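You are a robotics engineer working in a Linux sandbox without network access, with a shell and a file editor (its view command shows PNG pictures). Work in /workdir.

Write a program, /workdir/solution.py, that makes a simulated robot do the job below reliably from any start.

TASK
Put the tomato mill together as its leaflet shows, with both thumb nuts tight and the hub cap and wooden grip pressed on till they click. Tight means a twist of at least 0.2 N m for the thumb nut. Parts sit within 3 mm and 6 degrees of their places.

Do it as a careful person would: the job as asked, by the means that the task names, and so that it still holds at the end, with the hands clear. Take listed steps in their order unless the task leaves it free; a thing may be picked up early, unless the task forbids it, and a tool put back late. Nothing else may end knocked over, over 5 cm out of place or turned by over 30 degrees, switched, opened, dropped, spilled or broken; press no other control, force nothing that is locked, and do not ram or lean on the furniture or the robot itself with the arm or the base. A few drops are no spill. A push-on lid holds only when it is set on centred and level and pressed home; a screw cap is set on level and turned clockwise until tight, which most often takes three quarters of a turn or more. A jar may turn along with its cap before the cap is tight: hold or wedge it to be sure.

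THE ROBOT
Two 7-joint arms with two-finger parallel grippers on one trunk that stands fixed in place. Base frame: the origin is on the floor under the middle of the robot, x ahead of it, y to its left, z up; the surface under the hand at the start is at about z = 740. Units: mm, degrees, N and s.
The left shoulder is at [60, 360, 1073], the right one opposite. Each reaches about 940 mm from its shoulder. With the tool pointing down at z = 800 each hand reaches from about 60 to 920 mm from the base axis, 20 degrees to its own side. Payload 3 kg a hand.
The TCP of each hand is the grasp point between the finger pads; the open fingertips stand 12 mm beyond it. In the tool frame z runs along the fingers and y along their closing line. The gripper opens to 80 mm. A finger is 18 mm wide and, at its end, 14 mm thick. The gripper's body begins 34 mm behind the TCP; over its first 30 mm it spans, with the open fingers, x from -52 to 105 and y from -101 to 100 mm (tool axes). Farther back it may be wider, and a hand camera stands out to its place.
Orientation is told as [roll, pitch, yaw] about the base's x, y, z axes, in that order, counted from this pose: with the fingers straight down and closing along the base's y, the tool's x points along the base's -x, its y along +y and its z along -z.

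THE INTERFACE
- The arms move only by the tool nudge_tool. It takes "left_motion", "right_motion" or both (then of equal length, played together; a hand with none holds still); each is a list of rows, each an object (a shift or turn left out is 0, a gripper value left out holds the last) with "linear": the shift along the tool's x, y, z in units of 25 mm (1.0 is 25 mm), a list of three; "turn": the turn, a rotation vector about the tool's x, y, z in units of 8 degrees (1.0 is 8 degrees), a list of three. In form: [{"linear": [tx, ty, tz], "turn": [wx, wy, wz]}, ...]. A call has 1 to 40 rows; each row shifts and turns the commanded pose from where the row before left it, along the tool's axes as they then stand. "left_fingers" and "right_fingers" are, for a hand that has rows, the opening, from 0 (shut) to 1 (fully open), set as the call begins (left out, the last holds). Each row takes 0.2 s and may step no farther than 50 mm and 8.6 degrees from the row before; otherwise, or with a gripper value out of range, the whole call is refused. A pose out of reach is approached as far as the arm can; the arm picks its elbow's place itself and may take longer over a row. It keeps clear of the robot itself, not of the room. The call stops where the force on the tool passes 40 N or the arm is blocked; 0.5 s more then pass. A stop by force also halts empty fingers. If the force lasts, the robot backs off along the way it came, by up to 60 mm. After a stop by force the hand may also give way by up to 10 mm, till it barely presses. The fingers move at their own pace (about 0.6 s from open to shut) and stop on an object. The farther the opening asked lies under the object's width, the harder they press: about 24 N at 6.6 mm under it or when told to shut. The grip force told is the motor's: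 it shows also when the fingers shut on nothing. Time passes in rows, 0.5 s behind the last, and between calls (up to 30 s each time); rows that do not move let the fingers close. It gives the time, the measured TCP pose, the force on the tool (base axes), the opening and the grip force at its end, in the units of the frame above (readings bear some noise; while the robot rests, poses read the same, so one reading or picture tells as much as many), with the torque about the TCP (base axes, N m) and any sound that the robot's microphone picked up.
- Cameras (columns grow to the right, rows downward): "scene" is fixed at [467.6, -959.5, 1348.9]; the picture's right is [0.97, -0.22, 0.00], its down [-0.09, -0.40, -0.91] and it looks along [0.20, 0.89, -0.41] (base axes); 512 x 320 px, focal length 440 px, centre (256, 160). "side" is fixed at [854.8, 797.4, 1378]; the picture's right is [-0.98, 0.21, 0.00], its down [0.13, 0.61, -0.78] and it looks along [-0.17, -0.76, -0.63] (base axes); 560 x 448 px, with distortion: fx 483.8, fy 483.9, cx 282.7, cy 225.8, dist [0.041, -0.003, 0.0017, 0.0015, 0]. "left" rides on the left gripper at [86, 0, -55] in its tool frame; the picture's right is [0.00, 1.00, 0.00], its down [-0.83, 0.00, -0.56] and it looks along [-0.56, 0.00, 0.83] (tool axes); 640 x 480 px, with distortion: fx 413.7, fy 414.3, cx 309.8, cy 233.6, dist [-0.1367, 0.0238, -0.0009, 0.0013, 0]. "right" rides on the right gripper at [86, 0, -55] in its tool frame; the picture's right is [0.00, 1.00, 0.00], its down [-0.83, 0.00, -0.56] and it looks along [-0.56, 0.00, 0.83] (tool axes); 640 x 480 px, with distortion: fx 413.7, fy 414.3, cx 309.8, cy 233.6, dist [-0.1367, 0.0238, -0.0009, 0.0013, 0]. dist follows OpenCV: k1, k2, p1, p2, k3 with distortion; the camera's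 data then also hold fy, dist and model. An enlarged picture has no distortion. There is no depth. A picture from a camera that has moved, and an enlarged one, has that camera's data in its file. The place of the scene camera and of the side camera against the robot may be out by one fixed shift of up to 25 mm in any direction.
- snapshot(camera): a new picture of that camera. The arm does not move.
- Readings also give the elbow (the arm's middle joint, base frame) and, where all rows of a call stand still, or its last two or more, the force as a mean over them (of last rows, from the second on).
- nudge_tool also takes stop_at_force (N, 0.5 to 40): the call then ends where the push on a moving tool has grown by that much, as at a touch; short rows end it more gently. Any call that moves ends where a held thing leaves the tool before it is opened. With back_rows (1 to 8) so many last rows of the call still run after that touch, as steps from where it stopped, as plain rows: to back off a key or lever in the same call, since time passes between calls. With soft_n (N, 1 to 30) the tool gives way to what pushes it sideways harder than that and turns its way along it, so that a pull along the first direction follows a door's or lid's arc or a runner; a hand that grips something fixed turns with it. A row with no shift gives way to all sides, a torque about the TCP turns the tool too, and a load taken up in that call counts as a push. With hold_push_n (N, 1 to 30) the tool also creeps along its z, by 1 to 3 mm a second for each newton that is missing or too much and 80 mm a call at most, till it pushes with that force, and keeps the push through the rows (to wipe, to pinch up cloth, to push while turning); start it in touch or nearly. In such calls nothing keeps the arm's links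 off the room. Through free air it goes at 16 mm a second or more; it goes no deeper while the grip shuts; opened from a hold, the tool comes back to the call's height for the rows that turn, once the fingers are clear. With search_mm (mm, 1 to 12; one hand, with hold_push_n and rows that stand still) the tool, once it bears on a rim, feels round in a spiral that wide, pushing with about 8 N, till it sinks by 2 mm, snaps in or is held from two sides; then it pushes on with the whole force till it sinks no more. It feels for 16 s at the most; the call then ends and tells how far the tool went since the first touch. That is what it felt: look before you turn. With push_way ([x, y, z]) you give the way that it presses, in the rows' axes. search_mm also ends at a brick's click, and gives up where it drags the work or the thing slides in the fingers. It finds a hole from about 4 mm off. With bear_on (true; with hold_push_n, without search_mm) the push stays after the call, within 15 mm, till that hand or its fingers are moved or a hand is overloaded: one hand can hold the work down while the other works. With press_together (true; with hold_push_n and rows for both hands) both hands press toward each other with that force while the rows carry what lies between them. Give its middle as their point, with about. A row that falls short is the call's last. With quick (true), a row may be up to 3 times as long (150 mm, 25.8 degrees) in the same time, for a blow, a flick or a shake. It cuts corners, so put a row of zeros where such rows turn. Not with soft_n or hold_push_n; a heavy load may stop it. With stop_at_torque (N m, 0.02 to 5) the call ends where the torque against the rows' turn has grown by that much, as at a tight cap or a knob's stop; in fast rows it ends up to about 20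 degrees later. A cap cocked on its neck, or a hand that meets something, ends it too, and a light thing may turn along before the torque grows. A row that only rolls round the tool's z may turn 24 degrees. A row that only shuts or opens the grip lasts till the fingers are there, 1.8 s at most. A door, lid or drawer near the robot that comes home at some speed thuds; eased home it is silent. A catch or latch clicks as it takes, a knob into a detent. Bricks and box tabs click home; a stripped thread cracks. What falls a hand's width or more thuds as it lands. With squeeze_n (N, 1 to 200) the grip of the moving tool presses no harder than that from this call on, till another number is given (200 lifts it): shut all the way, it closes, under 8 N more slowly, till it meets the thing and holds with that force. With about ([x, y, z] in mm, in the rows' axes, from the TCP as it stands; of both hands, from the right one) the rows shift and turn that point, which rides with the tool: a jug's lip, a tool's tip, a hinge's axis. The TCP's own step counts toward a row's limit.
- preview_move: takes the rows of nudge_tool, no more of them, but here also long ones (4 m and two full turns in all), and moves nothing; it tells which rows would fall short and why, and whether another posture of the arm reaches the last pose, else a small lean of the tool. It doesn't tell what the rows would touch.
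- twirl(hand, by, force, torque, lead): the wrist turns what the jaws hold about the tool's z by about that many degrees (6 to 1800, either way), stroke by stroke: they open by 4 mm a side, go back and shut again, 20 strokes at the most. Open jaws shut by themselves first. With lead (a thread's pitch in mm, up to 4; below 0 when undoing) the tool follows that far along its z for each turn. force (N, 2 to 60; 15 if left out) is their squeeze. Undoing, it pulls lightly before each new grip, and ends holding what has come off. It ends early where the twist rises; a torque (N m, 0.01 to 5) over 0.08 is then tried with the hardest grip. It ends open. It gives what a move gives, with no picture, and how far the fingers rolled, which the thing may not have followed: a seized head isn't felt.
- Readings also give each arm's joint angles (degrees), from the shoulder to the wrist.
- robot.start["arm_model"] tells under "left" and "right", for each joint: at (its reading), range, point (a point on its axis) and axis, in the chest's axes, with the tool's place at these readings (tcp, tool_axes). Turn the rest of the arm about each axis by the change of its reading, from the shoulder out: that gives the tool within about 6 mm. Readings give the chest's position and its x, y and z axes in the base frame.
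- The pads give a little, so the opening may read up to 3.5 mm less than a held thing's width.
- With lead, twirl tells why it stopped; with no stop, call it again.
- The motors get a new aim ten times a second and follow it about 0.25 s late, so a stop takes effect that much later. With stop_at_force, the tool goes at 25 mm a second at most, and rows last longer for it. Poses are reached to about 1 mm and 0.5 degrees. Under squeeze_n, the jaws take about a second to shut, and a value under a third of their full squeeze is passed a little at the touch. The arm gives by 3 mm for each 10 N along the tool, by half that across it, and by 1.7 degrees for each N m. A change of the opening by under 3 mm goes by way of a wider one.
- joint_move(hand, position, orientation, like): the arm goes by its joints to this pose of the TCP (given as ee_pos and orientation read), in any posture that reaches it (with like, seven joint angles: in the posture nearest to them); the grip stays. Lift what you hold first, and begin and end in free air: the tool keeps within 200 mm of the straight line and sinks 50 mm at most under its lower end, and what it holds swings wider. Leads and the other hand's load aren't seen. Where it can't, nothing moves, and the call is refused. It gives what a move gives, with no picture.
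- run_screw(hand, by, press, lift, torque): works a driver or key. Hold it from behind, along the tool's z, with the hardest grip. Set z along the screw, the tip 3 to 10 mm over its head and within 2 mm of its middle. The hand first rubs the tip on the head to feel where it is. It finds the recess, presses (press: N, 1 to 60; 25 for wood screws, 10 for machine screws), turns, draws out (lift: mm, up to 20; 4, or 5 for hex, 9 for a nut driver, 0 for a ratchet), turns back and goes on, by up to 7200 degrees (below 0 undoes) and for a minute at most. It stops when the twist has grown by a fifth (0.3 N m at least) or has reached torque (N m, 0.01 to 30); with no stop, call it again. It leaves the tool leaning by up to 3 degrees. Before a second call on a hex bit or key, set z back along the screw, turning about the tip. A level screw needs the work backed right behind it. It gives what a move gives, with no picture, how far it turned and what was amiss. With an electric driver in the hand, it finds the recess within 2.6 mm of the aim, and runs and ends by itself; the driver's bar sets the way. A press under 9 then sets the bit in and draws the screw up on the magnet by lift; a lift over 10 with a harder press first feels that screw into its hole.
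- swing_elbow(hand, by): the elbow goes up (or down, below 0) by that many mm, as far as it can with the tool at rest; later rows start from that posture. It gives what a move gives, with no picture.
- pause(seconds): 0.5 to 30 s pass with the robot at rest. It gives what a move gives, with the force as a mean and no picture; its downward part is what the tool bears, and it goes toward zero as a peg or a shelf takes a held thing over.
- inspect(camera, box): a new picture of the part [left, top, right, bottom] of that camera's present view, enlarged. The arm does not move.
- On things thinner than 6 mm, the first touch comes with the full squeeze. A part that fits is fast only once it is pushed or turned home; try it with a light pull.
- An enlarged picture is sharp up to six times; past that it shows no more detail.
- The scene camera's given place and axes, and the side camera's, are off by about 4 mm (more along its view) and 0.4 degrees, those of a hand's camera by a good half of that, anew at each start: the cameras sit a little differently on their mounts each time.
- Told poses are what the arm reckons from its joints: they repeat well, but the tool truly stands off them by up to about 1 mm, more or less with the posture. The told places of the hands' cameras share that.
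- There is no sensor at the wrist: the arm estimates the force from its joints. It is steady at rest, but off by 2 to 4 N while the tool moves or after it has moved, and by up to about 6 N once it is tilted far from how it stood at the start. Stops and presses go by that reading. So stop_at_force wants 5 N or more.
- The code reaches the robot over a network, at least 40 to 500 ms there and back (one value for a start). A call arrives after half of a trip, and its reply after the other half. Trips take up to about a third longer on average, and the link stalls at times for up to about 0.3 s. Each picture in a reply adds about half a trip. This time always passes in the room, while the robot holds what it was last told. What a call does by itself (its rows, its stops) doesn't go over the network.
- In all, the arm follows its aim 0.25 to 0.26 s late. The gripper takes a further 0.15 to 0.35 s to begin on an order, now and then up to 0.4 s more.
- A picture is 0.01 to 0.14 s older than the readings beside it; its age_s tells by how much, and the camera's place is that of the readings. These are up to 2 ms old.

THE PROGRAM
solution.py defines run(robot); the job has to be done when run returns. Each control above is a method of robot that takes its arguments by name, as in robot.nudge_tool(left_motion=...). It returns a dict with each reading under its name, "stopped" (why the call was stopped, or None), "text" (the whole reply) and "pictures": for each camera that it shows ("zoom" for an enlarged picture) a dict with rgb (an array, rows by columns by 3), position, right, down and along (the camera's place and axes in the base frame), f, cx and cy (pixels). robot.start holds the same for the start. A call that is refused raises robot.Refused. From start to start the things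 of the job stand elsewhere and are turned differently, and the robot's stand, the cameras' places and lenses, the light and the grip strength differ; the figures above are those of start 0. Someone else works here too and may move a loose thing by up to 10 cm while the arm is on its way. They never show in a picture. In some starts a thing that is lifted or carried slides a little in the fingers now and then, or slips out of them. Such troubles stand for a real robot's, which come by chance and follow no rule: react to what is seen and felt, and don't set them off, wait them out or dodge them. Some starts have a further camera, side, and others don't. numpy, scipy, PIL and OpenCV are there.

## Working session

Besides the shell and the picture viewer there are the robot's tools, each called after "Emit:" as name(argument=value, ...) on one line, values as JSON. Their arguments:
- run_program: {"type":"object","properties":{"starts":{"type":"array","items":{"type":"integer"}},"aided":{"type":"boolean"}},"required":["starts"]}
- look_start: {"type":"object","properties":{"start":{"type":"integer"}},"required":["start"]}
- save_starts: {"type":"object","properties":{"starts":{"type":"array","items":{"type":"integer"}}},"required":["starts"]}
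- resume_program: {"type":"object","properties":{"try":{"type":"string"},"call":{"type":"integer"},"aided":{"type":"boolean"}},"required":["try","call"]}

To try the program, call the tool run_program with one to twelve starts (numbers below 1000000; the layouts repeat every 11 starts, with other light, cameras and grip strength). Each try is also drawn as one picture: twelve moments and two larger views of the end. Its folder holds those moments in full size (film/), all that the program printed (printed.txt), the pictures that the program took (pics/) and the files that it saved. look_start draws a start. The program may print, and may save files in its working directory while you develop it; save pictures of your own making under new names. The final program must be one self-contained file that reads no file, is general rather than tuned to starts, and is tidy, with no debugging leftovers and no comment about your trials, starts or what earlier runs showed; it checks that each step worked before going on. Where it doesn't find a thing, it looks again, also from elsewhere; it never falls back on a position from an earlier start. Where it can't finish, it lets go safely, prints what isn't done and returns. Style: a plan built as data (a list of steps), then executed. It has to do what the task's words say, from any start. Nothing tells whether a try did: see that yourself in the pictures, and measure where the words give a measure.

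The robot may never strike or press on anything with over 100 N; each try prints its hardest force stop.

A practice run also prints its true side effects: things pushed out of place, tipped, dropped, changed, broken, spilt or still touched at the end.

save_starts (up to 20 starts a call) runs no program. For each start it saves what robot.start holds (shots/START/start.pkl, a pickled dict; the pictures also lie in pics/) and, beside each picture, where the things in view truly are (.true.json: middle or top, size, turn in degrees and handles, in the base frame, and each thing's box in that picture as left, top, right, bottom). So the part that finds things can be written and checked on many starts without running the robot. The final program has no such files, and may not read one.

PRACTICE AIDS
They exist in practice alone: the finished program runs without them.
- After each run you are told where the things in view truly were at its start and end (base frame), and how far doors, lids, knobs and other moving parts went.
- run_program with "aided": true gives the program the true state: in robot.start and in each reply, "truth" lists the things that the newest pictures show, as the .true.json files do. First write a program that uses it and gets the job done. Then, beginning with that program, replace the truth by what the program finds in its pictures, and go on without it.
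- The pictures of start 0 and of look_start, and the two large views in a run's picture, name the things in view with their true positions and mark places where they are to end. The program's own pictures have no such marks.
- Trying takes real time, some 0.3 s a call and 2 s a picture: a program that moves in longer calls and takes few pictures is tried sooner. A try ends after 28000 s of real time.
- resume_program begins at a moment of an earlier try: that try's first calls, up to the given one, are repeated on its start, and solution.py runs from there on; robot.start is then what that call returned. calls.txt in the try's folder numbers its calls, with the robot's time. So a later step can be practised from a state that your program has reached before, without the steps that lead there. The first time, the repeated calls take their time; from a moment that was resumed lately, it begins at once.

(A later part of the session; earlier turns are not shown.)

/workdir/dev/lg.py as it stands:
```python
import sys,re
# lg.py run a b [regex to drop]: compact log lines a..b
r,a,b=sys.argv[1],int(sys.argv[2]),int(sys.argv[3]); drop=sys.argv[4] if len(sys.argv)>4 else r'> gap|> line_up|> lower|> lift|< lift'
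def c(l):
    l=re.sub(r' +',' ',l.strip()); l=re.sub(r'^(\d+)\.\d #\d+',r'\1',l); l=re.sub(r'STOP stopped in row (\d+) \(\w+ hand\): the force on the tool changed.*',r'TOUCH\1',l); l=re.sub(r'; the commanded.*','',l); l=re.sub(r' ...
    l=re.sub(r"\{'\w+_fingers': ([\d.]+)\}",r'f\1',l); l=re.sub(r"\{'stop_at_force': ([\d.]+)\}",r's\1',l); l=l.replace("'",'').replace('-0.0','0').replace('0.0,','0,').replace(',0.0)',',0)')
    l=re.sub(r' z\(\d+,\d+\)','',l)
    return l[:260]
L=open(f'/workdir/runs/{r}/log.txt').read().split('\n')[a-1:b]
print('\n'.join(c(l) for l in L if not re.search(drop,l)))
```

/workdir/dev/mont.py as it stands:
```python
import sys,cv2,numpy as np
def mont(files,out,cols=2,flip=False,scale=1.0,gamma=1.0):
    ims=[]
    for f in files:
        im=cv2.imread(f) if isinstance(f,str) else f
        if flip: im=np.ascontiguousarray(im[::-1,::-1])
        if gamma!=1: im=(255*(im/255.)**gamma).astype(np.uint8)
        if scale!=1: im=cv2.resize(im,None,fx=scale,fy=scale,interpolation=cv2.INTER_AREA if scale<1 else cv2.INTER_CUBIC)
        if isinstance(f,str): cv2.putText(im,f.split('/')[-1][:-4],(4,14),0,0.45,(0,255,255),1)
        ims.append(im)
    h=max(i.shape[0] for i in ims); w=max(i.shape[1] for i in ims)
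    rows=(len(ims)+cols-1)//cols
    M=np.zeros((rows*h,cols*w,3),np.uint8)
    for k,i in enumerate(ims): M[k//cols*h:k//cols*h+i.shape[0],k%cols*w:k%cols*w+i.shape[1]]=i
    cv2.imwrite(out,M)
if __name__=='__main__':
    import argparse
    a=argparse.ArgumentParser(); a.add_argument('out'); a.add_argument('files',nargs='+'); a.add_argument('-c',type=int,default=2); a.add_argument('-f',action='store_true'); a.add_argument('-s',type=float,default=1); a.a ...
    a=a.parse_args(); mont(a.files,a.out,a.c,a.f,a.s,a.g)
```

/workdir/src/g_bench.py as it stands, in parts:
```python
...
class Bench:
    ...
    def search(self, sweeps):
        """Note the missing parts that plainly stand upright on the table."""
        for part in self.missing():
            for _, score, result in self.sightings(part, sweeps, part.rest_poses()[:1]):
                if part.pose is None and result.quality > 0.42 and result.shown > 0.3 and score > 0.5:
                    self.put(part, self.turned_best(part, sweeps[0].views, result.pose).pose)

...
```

```bash
cd /workdir; python3 dev/lg.py 033_start29 515 700 '> gap|> line_up|> lower|> lift|< lift| \. [lr] ' | cut -c1-250; python3 dev/lg.py 033_start29 30 75 '> gap| \. r ' | cut -c1-220
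```

```text
490 > let_go right
493 > pick spring left
506 fit295 refit look_close spring [l73] e0.61 c0.87 s0.76 d (-0.8,0.6,0) (0,0,0) mid (660.2,-118.4,760.3) y0.0 t0.0 TRUE (660,-118,760) y-76.0 t0
514 fit296 see_held spring [l74] e0.63 c0.87 s0.68 d (0.6,-0.1,-0.2) (-0.1,1.0,0) mid (661.1,-118.6,774.0) y-0.1 t1.0 TRUE (660,-119,775) y-76.0 t0
516 TROUBLE the spring slipped out of the fingers
516 > survey spring
531 fit306 refit find_stand stand+ [l75, l76, r77, r78] e0.42 c0.59 s0.41 d (1.1,1.4,-0.1) (0,0,0.5) mid (767.7,122.2,827.9) y-84.4 t0.0 TRUE (766,122,828) y-85.0 t0
531 sightings307 spring (631,-90,751) t88 m0.70 sc0.71 q0.46 | (633,-96,749) t91 m0.69 sc0.78 q0.37 | (567,436,768) t89 m0.64 sc0.49 q0.58 TRUE (641,-96,751) y-91.0 t90
531 > seek_on_table spring
531 > take_lookout right
540 < take_lookout (1.0)
540 fit308 refit turned_best spring [r79] e0.37 c0.82 s0.56 d (-2.5,0.5,0) (0,0.4,0.4) mid (628.4,-89.4,750.7) y-177.1 t88.6 TRUE (641,-96,751) y-91.0 t90
540 fit309 refit search_about spring [r79, l75, l76, r77, r78] e0.48 c0.86 s0.62 d (3.1,-2.8,-0.1) (0.1,-1.1,3.5) mid (631.4,-91.0,750.9) y-173.6 t87.5 TRUE (641,-96,751) y-91.0 t90
540 fit310 refit search_about spring [r79, l75, l76, r77, r78] e0.32 c0.89 s1.00 d (4.2,-0.8,0) (0,0,0) mid (633.2,-92.7,760.3) y0 t0.0 TRUE (641,-96,751) y-91.0 t90
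540 fit311 refit search_about spring [r79, l75, l76, r77, r78] e0.29 c0.87 s1.00 d (-0.1,0.2,-0.1) (0,0,0) mid (652.9,-91.7,760.2) y0.0 t0.0 TRUE (641,-96,751) y-91.0 t90
540 fit312 refit search_about spring [r79, l75, l76, r77, r78] e0.37 c0.87 s0.66 d (-3.2,2.5,0) (0.1,-0.9,1.2) mid (631.9,-98.8,749.8) y-172.4 t90.9 TRUE (641,-96,751) y-91.0 t90
540 fit313 refit search_about spring [r79, l75, l76, r77, r78] e0.43 c0.86 s0.60 d (0.4,-2.2,0.4) (0,-1.9,7.7) mid (631.0,-89.9,751.1) y-175.8 t88.1 TRUE (641,-96,751) y-91.0 t90
540 fit314 refit search_about spring [r79, l75, l76, r77, r78] e0.35 c0.90 s1.00 d (0.1,-0.5,1.6) (0.2,-5.3,0.1) mid (619.7,-96.9,773.8) y0.0 t5.3 TRUE (641,-96,751) y-91.0 t90
540 fit315 refit search_about spring [r79, l75, l76, r77, r78] e0.29 c0.88 s1.00 d (-0.7,4.3,-0.3) (-0.2,0.4,-0.1) mid (647.9,-90.5,772.0) y-0.1 t0.4 TRUE (641,-96,751) y-91.0 t90
540 fit316 refit search_about spring [r79, l75, l76, r77, r78] e0.33 c0.89 s0.64 d (0.7,2.9,-0.6) (0,0.3,5.6) mid (631.3,-88.5,761.4) y3.0 t90.3 TRUE (641,-96,751) y-91.0 t90
540 fit317 refit search_about spring [r79, l75, l76, r77, r78] e0.36 c0.88 s0.66 d (-0.6,3.2,0.5) (-0.1,0,4.0) mid (646.5,-93.3,762.6) y65.3 t90.0 TRUE (641,-96,751) y-91.0 t90
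540 fit318 refit search_about spring [r79, l75, l76, r77, r78] e0.34 c0.89 s1.00 d (-0.2,-2.0,0) (2.4,-4.0,-0.2) mid (619.8,-100.7,778.2) y-0.3 t4.6 TRUE (641,-96,751) y-91.0 t90
540 fit319 refit search_about spring [r79, l75, l76, r77, r78] e0.28 c0.88 s0.99 d (2.4,-0.9,0.6) (2.0,2.4,-0.4) mid (638.2,-98.0,778.8) y-0.3 t3.1 TRUE (641,-96,751) y-91.0 t90
540 fit320 refit search_about spring [r79, l75, l76, r77, r78] e0.34 c0.87 s0.66 d (2.6,-0.3,-2.8) (1.0,8.0,2.7) mid (633.0,-100.3,762.4) y-5.9 t98.1 TRUE (641,-96,751) y-91.0 t90
540 fit321 refit search_about spring [r79, l75, l76, r77, r78] e0.38 c0.86 s0.62 d (-0.5,-4.4,-0.3) (-0.1,-3.6,2.5) mid (628.6,-93.9,769.1) y-179.9 t86.4 TRUE (641,-96,751) y-91.0 t90
540 fit322 refit search_about spring [r79, l75, l76, r77, r78] e0.46 c0.85 s0.61 d (-0.4,-0.6,-0.1) (0.2,-2.3,0.9) mid (631.5,-91.1,750.8) y-172.0 t87.7 TRUE (641,-96,751) y-91.0 t90
540 fit323 refit search_about spring [r79, l75, l76, r77, r78] e0.47 c0.85 s0.62 d (-0.1,-2.8,-0.1) (0.2,-2.3,4.0) mid (631.5,-91.0,750.8) y-170.6 t87.7 TRUE (641,-96,751) y-91.0 t90
540 fit324 refit search_about spring [r79, l75, l76, r77, r78] e0.37 c0.87 s0.67 d (0.3,0.8,0.1) (0.2,-1.2,-1.0) mid (631.9,-97.7,749.8) y-173.3 t91.2 TRUE (641,-96,751) y-91.0 t90
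540 fit325 refit search_about spring [r79, l75, l76, r77, r78] e0.37 c0.88 s0.66 d (1.9,-3.0,0.2) (0,-1.2,2.8) mid (643.1,-90.3,750.8) y-165.1 t88.8 TRUE (641,-96,751) y-91.0 t90
540 > seek_on_guide spring spring
546 > take_lookout left
549 < take_lookout (1.0)
549 fit326 views_of spindle+ [l80] e0.56 c0.93 s0.60 d (-0.1,0.3,0.1) (0,0,0.1) mid (764.3,124.6,875.1) y-84.2 t0.0 TRUE (771,123,875) y155.0 t0
549 fit327 refit_rider spindle [l80] e0.50 c0.94 s0.61 d (-0.2,1.0,-0.1) (0,0,2.0) mid (763.1,125.0,874.9) y-82.2 t0.0 TRUE (771,123,875) y155.0 t0
549 fit328 views_of spindle~ [l80] e0.55 c0.90 s0.63 d (-0.2,0.2,-0.1) (0,0,0) mid (762.9,125.1,874.9) y-82.2 t0.0 TRUE (771,123,875) y155.0 t0
549 fit329 fit_on_guide spring [l80] e0.47 c0.88 s0.56 d (1.7,2.4,-1.1) (-0.3,-0.2,0) mid (767.9,124.6,867.2) y-84.8 t0.4 TRUE (641,-96,751) y-91.0 t90
549 fit332 fit_on_guide spring [l80] e0.49 c0.86 s0.54 d (-1.9,-2.1,0.2) (0.4,0.2,0) mid (764.5,119.9,883.5) y-84.8 t0.5 TRUE (641,-96,751) y-91.0 t90
549 fit333 fit_on_guide spring [l80] e0.50 c0.86 s0.55 d (-1.7,-2.3,0.4) (0.3,-0.2,0) mid (764.5,119.8,888.7) y-84.8 t0.4 TRUE (641,-96,751) y-91.0 t90
549 fit346 seek_on_guide spring~ [l80] e0.49 c0.85 s0.61 d (0,0,-0.1) (0,-0.1,0) mid (767.8,124.7,867.2) y-84.8 t0.4 TRUE (641,-96,751) y-91.0 t90
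549 > seek_on_table spring
549 > take_lookout left
554 < take_lookout (1.0)
554 fit347 refit turned_best spring [l81] e0.19 c0.89 s0.68 d (1.8,-0.5,0) (0,-0.3,0.6) mid (568.4,436.2,768.2) y179.5 t89.7 TRUE (641,-96,751) y-91.0 t90
554 fit348 refit search_about spring [l81, l75, l76, r77, r78] e0.27 c0.89 s0.65 d (-2.3,0.7,0.1) (0,-0.3,-2.9) mid (566.1,435.8,750.4) y173.3 t89.4 TRUE (641,-96,751) y-91.0 t90
554 fit349 refit search_about spring [l81, l75, l76, r77, r78] e0.27 c0.89 s0.64 d (-0.3,0,0.1) (0,-0.4,0) mid (566.0,435.8,750.3) y169.8 t89.6 TRUE (641,-96,751) y-91.0 t90
554 > seek_on_table spring
557 > take_lookout right
562 < take_lookout (1.0)
562 fit350 refit turned_best spring [r82] e0.45 c0.89 s0.60 d (0.5,2.1,0.1) (0.1,-1.7,1.5) mid (634.4,-112.6,751.5) y-172.8 t86.2 TRUE (641,-96,751) y-91.0 t90
562 fit351 refit search_about spring [r82, l75, l76, r77, r78] e0.51 c0.88 s0.61 d (-0.3,1.2,0) (0.3,-2.9,0.6) mid (634.0,-111.1,752.4) y-173.2 t83.2 TRUE (641,-96,751) y-91.0 t90
562 fit352 refit search_about spring [r82, l75, l76, r77, r78] e0.31 c0.88 s1.00 d (1.3,-0.2,0.1) (0,0,0) mid (646.8,-97.2,760.4) y0.0 t0.0 TRUE (641,-96,751) y-91.0 t90
562 fit353 refit search_about spring [r82, l75, l76, r77, r78] e0.29 c0.86 s1.00 d (-2.9,2.3,0) (0,0,0) mid (620.1,-93.2,760.3) y0 t0.0 TRUE (641,-96,751) y-91.0 t90
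562 fit354 refit search_about spring [r82, l75, l76, r77, r78] e0.40 c0.88 s0.59 d (-0.9,4.1,-0.2) (0.2,-2.9,3.0) mid (632.6,-96.9,748.9) y-175.2 t92.9 TRUE (641,-96,751) y-91.0 t90
562 fit355 refit search_about spring [r82, l75, l76, r77, r78] e0.42 c0.88 s0.62 d (0.4,-1.8,0) (0.1,-1.5,11.7) mid (631.0,-87.2,750.6) y-170.9 t88.5 TRUE (641,-96,751) y-91.0 t90
562 fit356 refit search_about spring [r82, l75, l76, r77, r78] e0.30 c0.90 s1.00 d (0.6,-1.0,1.2) (0.5,-3.3,0.1) mid (619.4,-90.7,773.4) y0.1 t3.3 TRUE (641,-96,751) y-91.0 t90
562 fit357 refit search_about spring [r82, l75, l76, r77, r78] e0.28 c0.88 s0.97 d (2.5,0,-0.4) (0.4,3.1,0.8) mid (652.1,-95.6,771.9) y0.8 t3.1 TRUE (641,-96,751) y-91.0 t90
562 fit358 refit search_about spring [r82, l75, l76, r77, r78] e0.48 c0.88 s0.59 d (-0.5,0.6,-1.4) (-0.3,-5.6,9.7) mid (630.1,-88.4,762.7) y-178.7 t84.4 TRUE (641,-96,751) y-91.0 t90
562 fit359 refit search_about spring [r82, l75, l76, r77, r78] e0.50 c0.89 s0.62 d (-1.5,-2.4,1.5) (-0.8,-6.4,11.5) mid (629.0,-80.4,765.8) y178.8 t83.6 TRUE (641,-96,751) y-91.0 t90
562 fit360 refit search_about spring [r82, l75, l76, r77, r78] e0.34 c0.88 s1.00 d (0.4,1.1,-0.8) (-0.8,-4.4,-0.1) mid (618.8,-91.1,777.4) y-0.1 t4.5 TRUE (641,-96,751) y-91.0 t90
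562 fit361 refit search_about spring [r82, l75, l76, r77, r78] e0.33 c0.88 s1.00 d (-0.1,-0.4,-0.1) (0.6,-4.0,-0.2) mid (618.5,-85.6,778.2) y-0.2 t4.0 TRUE (641,-96,751) y-91.0 t90
562 fit362 refit search_about spring [r82, l75, l76, r77, r78] e0.47 c0.89 s0.60 d (0.1,0.3,0.4) (-0.9,-6.3,10.6) mid (629.1,-86.9,770.7) y177.4 t83.7 TRUE (641,-96,751) y-91.0 t90
562 fit363 refit search_about spring [r82, l75, l76, r77, r78] e0.44 c0.88 s0.60 d (-0.5,2.6,-0.4) (-0.7,-5.2,7.9) mid (630.1,-94.6,769.6) y176.8 t84.8 TRUE (641,-96,751) y-91.0 t90
562 fit364 refit search_about spring [r82, l75, l76, r77, r78] e0.45 c0.85 s0.61 d (-1.3,2.0,0) (0.4,-2.8,2.8) mid (632.8,-105.4,751.1) y-167.1 t87.2 TRUE (641,-96,751) y-91.0 t90
562 fit365 refit search_about spring [r82, l75, l76, r77, r78] e0.33 c0.87 s0.65 d (-2.5,-3.4,-0.2) (0.1,-1.3,-0.5) mid (628.4,-61.5,750.4) y159.2 t88.7 TRUE (641,-96,751) y-91.0 t90
562 fit366 refit search_about spring [r82, l75, l76, r77, r78] e0.40 c0.88 s0.63 d (-1.5,-5.7,-0.1) (0.2,-2.6,1.7) mid (630.1,-76.5,750.9) y-177.0 t87.4 TRUE (641,-96,751) y-91.0 t90
562 fit367 refit search_about spring [r82, l75, l76, r77, r78] e0.33 c0.88 s0.65 d (-3.3,-4.3,-0.2) (0.1,-1.2,0.3) mid (628.4,-61.7,750.3) y156.7 t88.8 TRUE (641,-96,751) y-91.0 t90
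562 < gap (-88.2,280.2)
562 > bring_on spring
562 > pick spring left
578 fit371 refit recheck spring [l83] e0.35 c0.81 s0.64 d (3.9,0.7,0) (0,0.2,-0.7) mid (637.9,-110.7,752.3) y-173.9 t83.5 TRUE (641,-96,751) y-91.0 t90
580 fit372 refit look_close spring [l84] e0.35 c0.57 s0.75 d (-3.3,-1.9,0.1) (0.1,-0.9,3.0) mid (630.5,-112.0,752.8) y-170.6 t82.3 TRUE (641,-96,751) y-91.0 t90
580 TROUBLE the spring cant be seen where last found
580 > survey spring
597 fit379 refit recheck stand+ [l85, l86, r87, r88] e0.40 c0.57 s0.41 d (1.5,0.2,0) (0,0,-0.1) mid (768.1,121.3,828.0) y-84.9 t0.0 TRUE (766,122,828) y-85.0 t0
597 fit380 refit find_stand stand+ [l85, l86, r87, r88] e0.40 c0.57 s0.41 d (1.5,0.2,0) (0,0,-0.1) mid (768.1,121.3,828.0) y-84.9 t0.0 TRUE (766,122,828) y-85.0 t0
597 sightings381 spring (631,-92,750) t90 m0.69 sc0.72 q0.43 | (629,-90,769) t86 m0.65 sc0.62 q0.47 | (897,74,750) t89 m0.59 sc0.51 q0.47 TRUE (641,-96,751) y-91.0 t90
597 > seek_on_table spring
597 > take_lookout right
607 < take_lookout (1.0)
607 fit382 refit turned_best spring [r89] e0.43 c0.81 s0.60 d (-2.1,-2.9,-0.1) (0,0.1,-2.5) mid (628.7,-95.6,749.9) y-24.3 t90.1 TRUE (641,-96,751) y-91.0 t90
607 fit383 refit search_about spring [r89, l85, l86, r87, r88] e0.41 c0.84 s0.64 d (2.8,-2.0,0) (0,-0.7,3.9) mid (631.4,-96.2,750.4) y-171.8 t89.5 TRUE (641,-96,751) y-91.0 t90
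607 fit384 refit search_about spring [r89, l85, l86, r87, r88] e0.31 c0.89 s1.00 d (2.6,-1.9,0) (0,0,0) mid (628.8,-96.9,760.3) y0.0 t0.0 TRUE (641,-96,751) y-91.0 t90
607 fit385 refit search_about spring [r89, l85, l86, r87, r88] e0.31 c0.88 s1.00 d (-3.6,-2.3,-0.1) (0,0,0) mid (646.6,-92.8,760.2) y0 t0.0 TRUE (641,-96,751) y-91.0 t90
607 fit386 refit search_about spring [r89, l85, l86, r87, r88] e0.39 c0.87 s0.61 d (-1.9,-0.1,-0.1) (0.2,-1.3,-0.3) mid (631.9,-98.0,749.5) y-172.6 t91.4 TRUE (641,-96,751) y-91.0 t90
607 fit387 refit search_about spring [r89, l85, l86, r87, r88] e0.26 c0.87 s0.63 d (-0.6,3.6,0.1) (0.1,0.6,-1.0) mid (636.1,-117.3,750.0) y-10.4 t90.6 TRUE (641,-96,751) y-91.0 t90
607 fit388 refit search_about spring [r89, l85, l86, r87, r88] e0.36 c0.89 s1.00 d (0.1,-0.3,-0.1) (2.6,-5.0,0.1) mid (620,-99.2,772.1) y0 t5.6 TRUE (641,-96,751) y-91.0 t90
607 fit389 refit search_about spring [r89, l85, l86, r87, r88] e0.33 c0.88 s1.00 d (-1.0,1.4,0.8) (-3.0,-1.0,0.2) mid (644.3,-89.6,773.1) y0.2 t3.1 TRUE (641,-96,751) y-91.0 t90
607 fit390 refit search_about spring [r89, l85, l86, r87, r88] e0.43 c0.88 s0.60 d (-0.2,-0.8,-0.6) (0.8,-6.3,-2.6) mid (632.1,-100.9,759.2) y-174.1 t96.4 TRUE (641,-96,751) y-91.0 t90
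607 fit391 refit search_about spring [r89, l85, l86, r87, r88] e0.43 c0.88 s0.61 d (-1.0,2.6,-0.1) (-0.9,-5.9,7.1) mid (629.8,-88.4,764.1) y175.3 t84.0 TRUE (641,-96,751) y-91.0 t90
607 fit392 refit search_about spring [r89, l85, l86, r87, r88] e0.35 c0.89 s1.00 d (0.8,-1.8,-0.2) (3.1,-3.7,-0.3) mid (619.7,-99.4,778.0) y-0.4 t4.8 TRUE (641,-96,751) y-91.0 t90
607 fit393 refit search_about spring [r89, l85, l86, r87, r88] e0.31 c0.88 s1.00 d (4.3,0.5,-0.2) (-2.6,-3.4,0) mid (638.4,-95.1,778.0) y0.1 t4.2 TRUE (641,-96,751) y-91.0 t90
607 fit394 refit search_about spring [r89, l85, l86, r87, r88] e0.44 c0.88 s0.64 d (0.7,0.3,-2.4) (1.0,-6.9,-1.9) mid (631.5,-101.6,763.3) y-172.7 t97.0 TRUE (641,-96,751) y-91.0 t90
607 fit395 refit search_about spring [r89, l85, l86, r87, r88] e0.33 c0.89 s0.69 d (1.4,1.8,-1.0) (0.3,2.0,5.3) mid (630.8,-88.3,766.4) y-7.3 t92.0 TRUE (641,-96,751) y-91.0 t90
607 fit396 refit search_about spring [r89, l85, l86, r87, r88] e0.43 c0.84 s0.63 d (0.1,-1.3,-0.1) (0,-0.6,2.1) mid (631.6,-96.7,750.2) y-173.9 t89.4 TRUE (641,-96,751) y-91.0 t90
607 fit397 refit search_about spring [r89, l85, l86, r87, r88] e0.38 c0.85 s0.64 d (-0.4,-0.5,-0.1) (-0.1,1.1,0.3) mid (631.2,-98.7,750.4) y7.6 t88.9 TRUE (641,-96,751) y-91.0 t90
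607 fit398 refit search_about spring [r89, l85, l86, r87, r88] e0.39 c0.88 s0.63 d (1.7,0.4,-0.1) (0.1,-0.6,-0.2) mid (642.0,-97.7,749.8) y-157.9 t90.7 TRUE (641,-96,751) y-91.0 t90
607 fit399 refit search_about spring [r89, l85, l86, r87, r88] e0.39 c0.88 s0.63 d (3.8,1.0,-0.1) (0.1,-0.6,0.5) mid (641.9,-97.7,749.8) y-165.7 t90.6 TRUE (641,-96,751) y-91.0 t90
607 > seek_on_guide spring spring
612 > take_lookout left
617 < take_lookout (1.0)
617 fit400 views_of spindle+ [l90] e0.56 c0.92 s0.57 d (-0.2,0.1,0) (0,0,0) mid (763.0,125.1,875.0) y-82.2 t0.0 TRUE (771,123,875) y155.0 t0
617 fit401 refit_rider spindle [l90] e0.54 c0.92 s0.57 d (-0.3,1.0,-0.1) (0,0,-0.1) mid (762.9,125.1,874.9) y-82.3 t0.0 TRUE (771,123,875) y155.0 t0
617 fit402 views_of spindle~ [l90] e0.57 c0.90 s0.64 d (-0.1,0,0) (0,0,0) mid (762.8,125.2,875.0) y-82.3 t0.0 TRUE (771,123,875) y155.0 t0
617 fit403 fit_on_guide spring [l90] e0.48 c0.87 s0.58 d (-1.9,-2.1,-0.6) (-0.1,-0.4,0) mid (764.0,120.2,867.7) y-84.8 t0.4 TRUE (641,-96,751) y-91.0 t90
617 fit404 fit_on_guide spring [l90] e0.48 c0.86 s0.55 d (-1.8,-2.1,-0.6) (0.4,0,0) mid (764.3,120,872.7) y-84.8 t0.4 TRUE (641,-96,751) y-91.0 t90
617 fit407 fit_on_guide spring [l90] e0.48 c0.84 s0.55 d (-1.5,-2.3,0.1) (0.4,-0.5,0) mid (764.4,119.8,888.4) y-84.8 t0.6 TRUE (641,-96,751) y-91.0 t90
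617 fit420 seek_on_guide spring~ [l90] e0.44 c0.83 s0.61 d (-0.1,0,-0.1) (0,-0.1,0) mid (763.9,120.2,867.6) y-84.8 t0.5 TRUE (641,-96,751) y-91.0 t90
617 > seek_on_table spring
617 > take_lookout left
621 < take_lookout (1.0)
621 fit421 refit turned_best spring [l91] e0.15 c0.89 s0.59 d (3.0,1.2,0) (0,0,0.9) mid (900.4,74.4,750.1) y20.5 t89.9 TRUE (641,-96,751) y-91.0 t90
621 fit422 refit search_about spring [l91, l85, l86, r87, r88] e0.28 c0.89 s0.60 d (-2.6,-0.8,0) (0,-0.1,0) mid (897.9,73.5,750.1) y50.0 t90.0 TRUE (641,-96,751) y-91.0 t90
621 fit423 refit search_about spring [l91, l85, l86, r87, r88] e0.28 c0.89 s0.60 d (1.2,-1.0,0) (0,0,1.2) mid (897.8,73.6,750.1) y46.4 t90.0 TRUE (641,-96,751) y-91.0 t90
621 fit424 refit search_about spring [l91, l85, l86, r87, r88] e0.19 c0.89 s0.66 d (1.3,-0.1,0) (0,0,1.7) mid (896.9,85.4,750.1) y-80.3 t90.0 TRUE (641,-96,751) y-91.0 t90
621 fit425 refit search_about spring [l91, l85, l86, r87, r88] e0.23 c0.89 s0.59 d (-0.2,-1.3,0.4) (-0.3,1.0,2.7) mid (884.6,69.7,762.9) y18.2 t88.9 TRUE (641,-96,751) y-91.0 t90
621 fit426 refit search_about spring [l91, l85, l86, r87, r88] e0.19 c0.89 s0.66 d (-0.1,1.0,-0.3) (0.9,-0.1,-0.8) mid (900.7,86.4,761.4) y-98.2 t90.9 TRUE (641,-96,751) y-91.0 t90
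621 fit427 refit search_about spring [l91, l85, l86, r87, r88] e0.24 c0.89 s0.60 d (-1.2,-1.5,1.4) (0.6,-1.3,2.2) mid (877.5,68.2,769.0) y-152.9 t91.4 TRUE (641,-96,751) y-91.0 t90
621 fit428 refit search_about spring [l91, l85, l86, r87, r88] e0.28 c0.89 s0.60 d (0,0,0) (0,0,0) mid (897.9,73.5,750.1) y51.0 t89.9 TRUE (641,-96,751) y-91.0 t90
621 fit429 refit search_about spring [l91, l85, l86, r87, r88] e0.28 c0.89 s0.60 d (0,0,0) (0,0,0) mid (897.8,73.5,750.1) y103.6 t90.0 TRUE (641,-96,751) y-91.0 t90
621 fit430 refit search_about spring [l91, l85, l86, r87, r88] e0.17 c0.89 s0.62 d (1.1,2.1,0) (-0.1,0.2,-1.3) mid (888.5,50.5,750.2) y-32.8 t89.8 TRUE (641,-96,751) y-91.0 t90
621 fit431 refit search_about spring [l91, l85, l86, r87, r88] e0.19 c0.89 s0.67 d (0.1,-0.2,0.1) (0.3,0,-0.1) mid (897.0,85.2,750.0) y-82.9 t90.3 TRUE (641,-96,751) y-91.0 t90
621 > seek_on_table spring
626 > take_lookout right
629 < take_lookout (1.0)
629 fit432 refit turned_best spring [r92] e0.22 c0.38 s0.69 d (-0.5,-0.4,0) (0,0,6.3) mid (599.6,-212.3,768.1) y-145.5 t90.1 TRUE (641,-96,751) y-91.0 t90
629 fit433 refit search_about spring [r92, l85, l86, r87, r88] e0.36 c0.34 s0.70 d (3.2,0.6,0.1) (0,-0.2,-4.4) mid (602.5,-210.1,750.1) y-169.7 t90.3 TRUE (641,-96,751) y-91.0 t90
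629 fit434 refit search_about spring [r92, l85, l86, r87, r88] e0.43 c0.34 s0.67 d (-1.0,-0.3,0) (0,-0.3,-2.4) mid (603.5,-220.1,750.0) y-179.4 t90.3 TRUE (641,-96,751) y-91.0 t90
629 fit435 refit search_about spring [r92, l85, l86, r87, r88] e0.41 c0.37 s0.56 d (0,-0.3,0) (-0.1,0.2,-1.8) mid (616.6,-218.8,750.2) y12.3 t89.8 TRUE (641,-96,751) y-91.0 t90
629 fit436 refit search_about spring [r92, l85, l86, r87, r88] e0.26 c0.43 s1.00 d (-0.9,-1.7,-0.3) (-0.4,-4.7,0) mid (605.0,-220.7,771.9) y0.1 t4.7 TRUE (641,-96,751) y-91.0 t90
629 fit437 refit search_about spring [r92, l85, l86, r87, r88] e0.22 c0.59 s1.00 d (1.7,0.1,-0.1) (0.2,-0.5,-0.1) mid (616.6,-219.1,772.2) y-0.1 t0.5 TRUE (641,-96,751) y-91.0 t90
629 fit438 refit search_about spring [r92, l85, l86, r87, r88] e0.35 c0.37 s0.67 d (-0.6,1.8,0.2) (0.6,-5.6,-1.2) mid (602.5,-218.4,760.4) y-174.3 t95.6 TRUE (641,-96,751) y-91.0 t90
629 fit439 refit search_about spring [r92, l85, l86, r87, r88] e0.30 c0.32 s0.72 d (-1.2,1.8,3.2) (0.1,-0.2,-1.8) mid (598.8,-195.7,765.2) y-161.4 t90.2 TRUE (641,-96,751) y-91.0 t90
629 fit440 refit search_about spring [r92, l85, l86, r87, r88] e0.25 c0.53 s1.00 d (0.4,-4.5,-0.2) (-1.1,1.0,0.2) mid (606.8,-220.3,778.1) y0.2 t1.5 TRUE (641,-96,751) y-91.0 t90
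53 . l 3 f0.0 (692.7,101.3,754.4) (0.2,0.1,-84.0) F (-0.8,1.5,1.1) w 28.0
53 > lift left
55 . l 4 s14 (692.3,100.8,767.7) (0.2,0.2,-84.0) F (-1.1,0.8,-2.1) w 28.0
55 < lift (1.0)
55 fit13 see_held bridge [l8] e0.81 c0.72 s0.85 d (0,-0.2,-0.3) (-0.4,0,-0.1) mid (692.3,100.6,759.4) y95.9 t0.3 TRUE (693,101,760) y-84.0 t0
55 > set_down left
59 . l 14 (601.7,-138.2,781.9) (0.2,0.2,-84.0) F (0.2,1.9,1.0) w 28.0 J(34,56,12,76,-13,49,-35)
59 . l 1 (601.7,-139.2,767.3) (0.3,0.1,-84.1) F (-0.6,2.1,0.6) T(-0.15,03,-0.26) w 28.0
62 . l 12 s6 (602.0,-139.3,754.4) (-0.2,-0.1,-84.0) F (-1.0,2.1,2.5) w 28.0 TOUCH10
63 . l 1 s20 (601.5,-138.5,754.8) (-0.3,0,-84.0) F (-0.7,1.9,0.2) T(-0.16,09,-0.26) w 28.0
63 > let_go left
64 . l 2 f0.53 (601.3,-138.7,754.8) (-0.3,0,-84.0) F (-1.0,2.1,0.7) w 42.0
66 . l 5 (600.7,-139.0,799.1) (-0.3,0,-84.0) F (-0.3,1.0,1.1) w 42.0
66 > drag
68 . l 4 (601.4,-138.7,955.1) (-0.3,0,-84.0) F (1.2,2.6,-0.4) w 42.0
73 . l 23 f0.28 (783.0,118.1,955.7) (0.1,0.3,84.5) F (-0.3,0.9,0.5) w 21.8 J(28,48,-16,64,13,69,98)
75 . l 3 (782.2,118.4,831.6) (0.2,-0.1,84.2) F (1.5,1.7,-0.4) w 21.8
75 fit20 refit look_close stand [l10] e0.47 c0.79 s0.78 d (-0.9,1.4,-0.1) (0,0,-0.2) mid (826.0,114.7,827.9) y-83.9 t0.0 TRUE (826,114,828) y-84.0 t0
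77 . l 5 (781.6,119.4,781.5) (0.1,-0.1,83.7) F (0.3,2.2,1.3) w 21.8
79 . l 9 s6 (781.7,119.1,770.3) (0.2,-0.1,83.7) F (-0.7,1.1,1.9) w 21.8 TOUCH9
80 . l 1 s20 (781.5,119.1,771.1) (0.2,-0.2,83.7) F (-0.3,1.7,0.9) T(-0.27,09,-0.14) w 21.8
82 . l 3 f0.0 (781.5,119.0,771.1) (0.2,-0.1,83.6) F (-0.1,1.5,1.0) w 4.2
86 . l 18 s25 (715.3,126.4,775.1) (-0.6,0,84.2) F (0.6,1.5,0.1) w 0.0 STOP r18 the held thing left the tool
87 . l 2 s25 (714.5,126.6,775.2) (-0.4,-0.1,83.7) F (5.1,0.8,4.8) w 0.0
89 . l 2 f0.28 (714.3,126.5,775.2) (-0.4,-0.1,83.8) F (0.3,1.6,0) w 22.1
91 . l 4 (711.8,127.2,830.3) (0,0.2,83.8) F (-0.4,2.0,-1.2) w 22.1
92 . l 3 (711.6,127.5,955.3) (0,0.2,83.8) F (0,1.3,0.4) w 22.1
94 . l 2 f1.0 (712.1,126.0,954.6) (0.2,-0.2,83.9) F (-0.2,1.4,1.1) w 80.1
94 fit21 refit turned_best stand [l11] e0.30 c0.73 s0.91 d (2.1,-0.8,0) (0,0,-0.4) mid (761.3,121.0,828.0) y-84.2 t0.0 TRUE (766,122,828) y-85.0 t0
94 fit22 refit turned_best stand [l11] e0.33 c0.74 s0.91 d (2.4,-1.0,0) (0,0,-0.1) mid (761.5,120.8,828.0) y-88.0 t0.0 TRUE (766,122,828) y-85.0 t0
94 TROUBLE the stand cant be seen where it was slid to
94 > survey stand
97 . l 13 f1.0 (639.8,299.6,1040.5) (0,7.8,-0.3) F (0.6,1.0,1.9) w 80.1 J(16,12,-11,106,3,70,4)
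100 . l 6 f1.0 (639.9,129.7,1039.7) (0.3,8.3,0.1) F (-0.7,1.2,0.5) w 80.1
103 . l 8 f1.0 (460.9,339.1,1103.2) (0.1,0.1,0.1) F (-1.2,2.2,0.8) w 80.1 J(18,-28,-13,141,-7,66,9)
109 sightings37 stand (767,121,828) t0 m0.85 sc0.97 q0.45 | (758,167,828) t0 m0.45 sc0.52 q0.23 | (749,160,828) t0 m0.45 sc0.54 q0.21 TRUE (766,122,828) y-85.0 t0
109 > carry_out cup
109 < gap (-18.0,211.2)
109 > bring_on cup
109 > pick cup left
118 . l 9 f0.21 (626.7,284.8,955.3) (0.2,-0.3,-59.9) F (0.2,0.5,0.3) w 16.8 J(22,12,-15,121,5,46,-56)
120 . l 3 (627.2,284.1,836.0) (-0.1,0,-59.9) F (0,1.8,0.9) w 16.8
```

```bash
cd /workdir; python3 - <<'E'
import re,glob,collections,numpy as np
res=collections.defaultdict(list)
for f in sorted(glob.glob('runs/0[12][0-9]_*/log.txt')+glob.glob('runs/033*/log.txt')):
    if int(f[5:8])<17: continue
    L=open(f).read().split('\n'); ctx=None; best=None
    def flush():
        global best
        if best: res[(best[0],ctx,best[1])].append((best[2],f[5:-8]))
        best=None
    for l in L:
        m=re.search(r'> (confirm|seek_on_guide|carry_out|survey|bring_on|seek_on_table)',l)
        if m: flush(); ctx=m.group(1)
        m=re.search(r'fit_on_guide +(\w+) .*? e([\d.]+) c([\d.]+) s([\d.]+).*mid \((.*?)\).*TRUE \((.*?)\)',l)
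        if m:
            d=np.array(eval(m.group(5)))-np.array(eval(m.group(6))); ok=np.hypot(d[0],d[1])<12 and abs(d[2])<40
            q=float(m.group(2))*min(1,float(m.group(3))/.3)
            if not best or q>best[2]: best=(m.group(1),ok,round(q,2))
    flush()
for k in sorted(res,key=str):
    v=sorted(x[0] for x in res[k]); print(k,len(v),v if len(v)<14 else (v[:6],v[len(v)//2],v[-1]))
E
grep -n '"spring"' src/[abf]_*.py; python3 - <<'E'
from PIL import Image, ImageDraw
import glob
fs=sorted(glob.glob('/workdir/runs/033_start29/pics/*.png')); print(len(fs),[f.split('/')[-1] for f in fs[:6]])
E
ls runs/033_start29/pics | grep png | sed -n '78,100p' | tr '\n' ' '; sed -n 1,30p dev/vt.py
```

```text
('bowl', 'confirm', np.True_) 27 ([0.47, 0.51, 0.51, 0.54, 0.54, 0.55], 0.59, 0.66)
('bridge', 'confirm', np.True_) 21 ([0.71, 0.71, 0.73, 0.74, 0.74, 0.74], 0.76, 0.8)
('cap', 'confirm', np.True_) 22 ([0.72, 0.85, 0.85, 0.86, 0.86, 0.87], 0.89, 0.92)
('cap', 'seek_on_guide', np.True_) 2 [0.86, 0.92]
('crank', 'confirm', np.True_) 20 ([0.6, 0.69, 0.69, 0.71, 0.71, 0.71], 0.78, 0.84)
('cup', 'confirm', np.True_) 27 ([0.29, 0.65, 0.65, 0.67, 0.67, 0.68], 0.71, 0.78)
('grip', 'confirm', np.True_) 19 ([0.62, 0.68, 0.71, 0.83, 0.84, 0.86], 0.89, 0.92)
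('nut', 'confirm', np.True_) 41 ([0.83, 0.84, 0.84, 0.84, 0.84, 0.84], 0.86, 0.91)
('nut', 'seek_on_guide', np.True_) 5 [0.8, 0.82, 0.82, 0.82, 0.86]
('sieve', 'confirm', np.True_) 23 ([0.76, 0.76, 0.78, 0.78, 0.78, 0.79], 0.82, 0.84)
('sieve', 'seek_on_guide', np.False_) 8 [0.41, 0.42, 0.42, 0.46, 0.48, 0.49, 0.5, 0.53]
('sleeve', 'confirm', np.True_) 43 ([0.77, 0.8, 0.81, 0.81, 0.82, 0.82], 0.87, 0.9)
('spindle', 'confirm', np.True_) 22 ([0.49, 0.5, 0.53, 0.53, 0.53, 0.53], 0.56, 0.58)
('spindle', 'seek_on_guide', np.False_) 8 [0.33, 0.33, 0.34, 0.34, 0.34, 0.34, 0.34, 0.35]
('spring', 'confirm', np.False_) 1 [0.52]
('spring', 'confirm', np.True_) 20 ([0.64, 0.65, 0.65, 0.66, 0.66, 0.67], 0.68, 0.75)
('spring', 'seek_on_guide', np.False_) 3 [0.48, 0.5, 0.52]
src/b_models.py:26:    "spring": Shape([Solid([(10.1, 0), (10.1, 40.6)], tone="wire"), bore(8.3, 0, 41, tone="wire")], 1),
src/f_parts.py:84:    "spring": Kind(0, True, [Z, X], pinches(20, [35], 5)),
144 ['000_left.png', '000_right.png', '000_scene.png', '000_side.png', '003_left.png', '006_left.png']
340_zoom.png 344_left.png 346_left.png 349_right.png 352_right.png 356_zoom.png 362_zoom.png 366_zoom.png 372_zoom.png 376_left.png 378_zoom.png 381_left.png 383_left.png 387_right.png 389_right.png 393_zoom.png 399_zoom.png 403_zoom.png 409_zoom.png 415_zoom.png 417_left.png 419_zoom.png 425_zoom.png import sys,json,glob,os,time,pickle
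src=''.join(open(f).read() for f in sorted(glob.glob('/workdir/src/[a-z]_*.py')))
exec(compile(src,'src','exec'))
sys.path.insert(0,'/workdir/dev')
from mont import mont
R0=np.diag([-1.,1.,-1.])
def loadview(path,hand,opening,mount=CAMERA,grey=None):
    j=json.load(open(path+'.json')); j['rgb']=cv2.imread(path+'.png')[:,:,::-1]
    C=np.eye(4); U,_,V=np.linalg.svd(np.array([j['right'],j['down'],j['along']]).T); C[:3,:3]=U@V; C[:3,3]=j['position']
    told=CAMERA.copy(); told[:3,3]={'left':(85.8,0,-54.2),'right':(85.7,0,-53.3)}[hand]
    v=View(j,hand,C@inverse(told),opening,mount,grey)
    if grey is None: v.grey=np.array([118,114,104.])
    return v
def draw(view,bodies,crop=None,out=400,gamma=0.8,others=()):
    im=(255*(view.image/255)**gamma).astype(np.uint8)[:,:,::-1].copy(); allp=[]
    for shape,T in bodies:
        p,w=shape.outline(apply(inverse(T),view.eye)); p=apply(T,p); p=p[view.sees(p,list(bodies)+list(others))]; allp.append(view.project(p))
    allp=np.vstack(allp)
    if len(allp)==0: return np.zeros((out,out,3),np.uint8)
    lo,hi=allp.min(0),allp.max(0); c=(lo+hi)/2; h=max(hi-lo)/2*1.15+4
    s=out/(2*h); M=np.array([[-s,0,out/2+s*c[0]],[0,-s,out/2+s*c[1]]])
    im=cv2.warpAffine(im,M,(out,out),flags=cv2.INTER_CUBIC)
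    for q in allp@M[:,:2].T+M[:,2]: cv2.circle(im,(int(q[0]*16),int(q[1]*16)),12,(0,255,0),-1,cv2.LINE_AA,4)
    return im
def survey(s,h): return [f[:-4] for f in sorted(glob.glob(f'/workdir/runs/008_start{s}/pics/*_{h}.png'))[1:3]]
def drawfingers(v,m):
    im=(255*(v.image/255)**.6).astype(np.uint8)[:,:,::-1].copy(); im=cv2.resize(im,None,fx=2,fy=2,interpolation=cv2.INTER_CUBIC); v.mount_at(m)
    for a,b in FINGER_EDGES:
        for s in (1,-1):
            p=(np.linspace(a,b,10)+(0,v.opening/2,0))*(1,s,1)
```

```bash
cd /workdir; sed -n 112,200p src/c_vision.py; cat src/b_models.py | sed -n 1,55p
```

```text
def profiles(view, points, ways, span):
    """Edge strength across each model edge, within span mm, and how a shift of the point moves across it."""
    spots = view.project(points)
    slopes = np.stack([view.project(points + 0.1 * axis) - spots for axis in (X, Y, Z)], -1) / 0.1
    along = np.einsum("nij,nj->ni", slopes, ways)
    weight = np.linalg.norm(along, axis=1)
    along = unit(along)
    across = along[:, ::-1] * (1, -1)
    gradient = np.einsum("ni,nij->nj", across, slopes)
    scale = np.linalg.norm(gradient, axis=1)
    blur = max(1.0, view.focal[0] / 900)
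    pitch = np.maximum(span * scale / (REACH - 2), 0.6 * blur)
    offsets = np.arange(-REACH - 1, REACH + 2)[None, :, None] * pitch[:, None, None] * across[:, None]
    reach = np.maximum(0.4 * scale, 0.9)[:, None, None] * along[:, None]
    colours = sum(view.sample(spots[:, None] + offsets + k * reach) for k in (-1, 0, 1)) / 3
    level = np.sqrt(colours.mean(-1)[:, 1:-1] + 20)
    change = np.linalg.norm(colours[:, 2:] - colours[:, :-2], axis=-1) / level
    floor = max(0.3, 2.0 * np.percentile(change, 30))
    return change, floor, gradient / scale[:, None], pitch / scale, np.minimum(weight / scale, 1), 1 / scale


def peaks(change, floor, pitch):
    """The four strongest edges of each profile: their offsets in mm and their strengths."""
    before, here, after = change[:, :-2], change[:, 1:-1], change[:, 2:]
    top = np.where((here > before) & (here >= after), here, 0)
    best = np.argsort(-top, 1)[:, :4]
    before, here, after, top = (np.take_along_axis(v, best, 1) for v in (before, here, after, top))
    bend = np.minimum(before - 2 * here + after, -1e-6)
    offset = best + 1 - REACH + np.clip(0.5 * (before - after) / bend, -0.5, 0.5)
    strength = top ** 2 / (top ** 2 + floor ** 2) * (0.35 + 0.65 * top / (top[:, :1] + 1e-6))
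    return offset * pitch[:, None], strength


def fit_edges(edges, T, views, spread, spans, axes=None):
    """Move the pose T till the model's edges lie on the pictures' edges.

    edges(view, T) gives the visible edges in the model's frame. spread is how far T may be out: three
    shifts and three turns along the axes given (the base's, if none). Returns the pose and the share
    of the edges that were found.
    """
    basis = np.kron(np.eye(2), np.eye(3) if axes is None else axes[:3, :3]) * np.maximum(spread, 1e-3)
    start, state, found = T, np.zeros(6), 0.0
    for turn, span in enumerate(spans):
        rows = []
        if turn < 2:
            models = [edges(view, T) for view in views]
        for view, (points, ways) in zip(views, models):
            if len(points) > 5:
                arms, ways = points @ T[:3, :3].T, ways @ T[:3, :3].T
                change, floor, gradient, pitch, weight, pixel = profiles(view, arms + T[:3, 3], ways, span)
                slope = np.hstack([gradient, np.radians(np.cross(arms, gradient))]) @ basis
                rows.append((slope, *peaks(change, floor, pitch), weight, pixel))
        if not rows:
            break
        slope, offset, strength, weight, pixel = (np.concatenate(v) for v in zip(*rows))
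        count, step = len(slope), np.zeros(6)
        grain = np.maximum(0.7 * pixel, 0.15)
        if turn == 0:
            step = best_step(slope, offset, strength * weight[:, None], span)
        for width in np.geomspace(max(span / 5, 0.3), max(span / 12, 0.2), 6):
            width = np.maximum(width, grain)
            miss = offset - (slope @ step)[:, None]
            share = strength * np.exp(-0.5 * (miss / width[:, None]) ** 2)
            total = share.sum(1)
            trust = weight * total / (total + 0.25) / width ** 2 * min(1.0, 16 * len(rows) / count)
            normal = slope.T @ (slope * trust[:, None]) + np.eye(6)
            pull = slope.T @ (trust * (share * miss).sum(1) / (total + 1e-9)) - (state + step)
            step = step + np.linalg.solve(normal, pull)
        miss = (offset - (slope @ step)[:, None]) / np.maximum(grain * 1.3, 0.35)[:, None]
        found = float(np.average((strength * np.exp(-0.5 * miss ** 2)).max(1), weights=weight + 1e-6))
        state = state + step
        move = basis @ state
        T = nudged(start, move[:3], move[3:])
    return T, found


def best_step(slope, offset, strength, span):
    """The step that meets the most edges, out of a grid over the three ways that move them most."""
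    every = max(1, len(slope) // 250)
    slope, offset, strength = slope[::every], offset[::every], strength[::every]
    sizes, ways = np.linalg.eigh(slope.T @ slope / len(slope))
    width = span / 7
    ladders = []
    for size, way in zip(np.sqrt(np.maximum(sizes[-3:], 1e-9)), ways.T[-3:]):
        limit = min(2.5, span / (1.4 * size))
        rungs = int(min(limit * size * 1.4 / width, 7))
        ladders.append(np.outer(np.linspace(-limit, limit, 2 * rungs + 1) * (rungs > 0), way))


POST = 78.0        # the posts' distance from the mill's axis
CRANK = 48.0       # the crank pin's distance from the axis
BLADES = [pose(turn=angle * Z) @ pose((0, 6.3, 9), 46 * X) for angle in (30.5, 150.5, 270.5)]       # of the spindle


def post(x):
    return Solid([(8, 18), (8, 123), (4, 123), (4, 173), (3.2, 173.5), (2.9, 176)], at=pose((x, 0, 0)))


SHAPES = {
    "stand": Shape([Solid([(8, 4), (8, 16), (6, 18)], stretch=(87, 49.5), tone="red"), Solid([(20, 0), (20, 4)]),
                    Solid([(47.3, 18), (47.3, 22)], tone="red"), bore(43, 18, 22, tone="red"),
                    post(POST), post(-POST)], 1.5),
    "cup": Shape([Solid([(41, 0), (41, 52)], tone="white"), bore(38, 3, 52)], 3),
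    "bowl": Shape([Solid([(44, 0), (44, 7), (63, 50)]), box((-91, -12, 45), (91, 12, 50)),
                   Solid([(34, 0), (34, 3), (41, 3), (41, 7), (60, 50)], hollow=True),
                   bore(5, 45, 50, POST), bore(5, 45, 50, -POST)], 2.5),
    "sieve": Shape([Solid([(40, 0), (40, 3), (6, 3), (6, 16), (4.5, 21)])], 2),
    "spindle": Shape([Solid([(11.3, 0), (12, 14), (12, 25)], tone="black"), Solid([(7, 25), (7, 80.5), (6, 81.5)]),
                      Solid([(5.1, 81.5), (5.1, 92), (4.1, 94)], 6), Solid([(3, 94), (3, 100), (2, 102)]),
                      *[box((10.5, -10, -1.7), (36, 10, 1.7), blade, "black") for blade in BLADES],
                      bore(6.5, 0, 19, tone="black")], 1.2),
    "sleeve": Shape([Solid([(9.45, 0), (9.45, 22)], tone="black"), bore(4.5, 0, 22, tone="black")], 1),
    "spring": Shape([Solid([(10.1, 0), (10.1, 40.6)], tone="wire"), bore(8.3, 0, 41, tone="wire")], 1),
    "bridge": Shape([box((-91, -14, 0), (91, 14, 12), tone="red"), bore(7.8, 0, 12, tone="red"),
                     bore(4.9, 0, 12, POST, tone="red"), bore(4.9, 0, 12, -POST, tone="red")], 2),
    "nut": Shape([Solid([(8, 0), (8, 4.4), (13.5, 4.4), (13.5, 13.8)], tone="brass"),
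                  bore(4.4, 0, 14, tone="brass")], 1),
    "crank": Shape([Solid([(12.3, 0), (12.3, 12)]), box((8, -6.5, 0), (56, 6.5, 12)), bore(5.4, 0, 12, sides=6),
                    Solid([(4, 12), (4, 26), (3, 28)], at=pose((CRANK, 0, 0)))], 1),
    "cap": Shape([Solid([(10.3, 0), (10.3, 11.2), (9.6, 12.8), (5, 13.7), (1, 14)], tone="red"),
                  bore(3.3, 0, 9, tone="red")], 1),
    "grip": Shape([Solid([(12.5, 0), (12.5, 31.5), (11.05, 34.6), (1, 35.6)], tone="wood"),
                   bore(4.3, 0, 18, tone="wood")], 1),
}

# Edges of the finger on the tool's +y side, measured from its pad's face.
FINGER_EDGES = np.array([
    [(8.4, 13.4, 9.35), (8.3, 1.5, 9.45)], [(8.68, 14.44, 7.0), (9.02, 14.23, -5.8)],
    [(8.35, 9.36, 8.5), (8.7, 9.35, 0.0)], [(8.6, 7.98, -6.76), (-7.4, 8.0, -6.77)],
    [(-8.4, 0.7, -6.2), (-8.06, 7.4, -6.57)], [(-8.8, 8.5, -7.6), (-10.3, 16.3, -21.5)],
    [(9.0, 16.1, -7.4), (10.0, 22.0, -17.0)]])
FINGER = Shape([box((-9.5, 0, -7), (9.5, 15, 12)),
                box((-11, 0, -26), (11, 8.5, 1), pose((0, 7.3, -6.5), (30, 0, 0))),
                box((-11.5, 15.5, -40), (11.5, 28, -22))], 3)
# What the hand takes up besides its fingers: body, plug, camera with its bracket, wrist and cable.
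PALM = Shape([box((-24, -101, -60), (24, 101, -34)), box((-32, -102, -112), (32, 102, -42)),
              box((-53, -30, -85), (-24, 30, -39)), box((70, -16, -85), (108, 16, -44)),
              box((24, -16, -105), (90, 16, -62)), Solid([(52, -330), (52, -105)]),
              box((-25, 0, -165), (25, 92, -112), pose(turn=(0, 0, -45)))], 4)
# The underside of a ball as thick as the forearm.
BALL = np.array([apply(pose(turn=slope * towards(angle)), -54 * Z)
                 for slope, step in ((0, 360), (28, 60), (60, 30)) for angle in range(0, 360, step)])
```

```bash
cd /workdir; export OMP_NUM_THREADS=1 OPENBLAS_NUM_THREADS=1; cat dev/rt.py | head -40; python3 - <<'E'
from PIL import Image, ImageDraw
n=['356_zoom','362_zoom','372_zoom','376_left','378_zoom','393_zoom']
W=Image.new('RGB',(1440,720))
for i,k in enumerate(n):
    im=Image.open(f'runs/033_start29/pics/{k}.png').convert('RGB').resize((480,360)); ImageDraw.Draw(im).text((4,4),k,fill='yellow'); W.paste(im,(i%3*480,i//3*360))
W.save('/tmp/v.png')
E
```

```text
exec(open('/workdir/dev/vt.py').read())
SH=dict(SHAPES,FINGER=FINGER,PALM=PALM)
def bodies_of(l): return [(SH[k],T) for k,T in l]
def rundir(r): return glob.glob(f'/workdir/runs/{r}')[0]
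def fits_of(r): return pickle.load(open(rundir(r)+'/fits.pkl','rb'))
def view_of(r,d):
    files=sorted((f for f in glob.glob(rundir(r)+'/pics/*.png') if not os.path.basename(f).startswith('000')),key=lambda f:int(os.path.basename(f).split('_')[0]))
    f=files[d['serial']-1][:-4]; j=json.load(open(f+'.json')); j['rgb']=cv2.imread(f+'.png')[:,:,::-1]
    v=View(j,d['hand'],d['tool'],d['opening'],inverse(d['tool'])@d['camera'],d['grey']); v.blockers=bodies_of(d['blockers']); v.serial=d['serial']; return v
def bench_of(rec):
    b=Bench()
    for p,(k,T,f) in zip(b.parts,rec['parts']): p.pose,p.fitted=T,f
    b.mill=b.stand.pose if b.stand.pose is not None else b.mill
    return b
import re
def truths_of(r):
    out={}
    for l in open(rundir(r)+'/log.txt'):
        m=re.search(r' fit(\d+) .*TRUE \(([-\d,]+)\) y([-\d.]+) t(\d+)',l)
        if m: out[int(m[1])]=(np.array(m[2].split(','),float),float(m[3]),int(m[4]))
    return out
```

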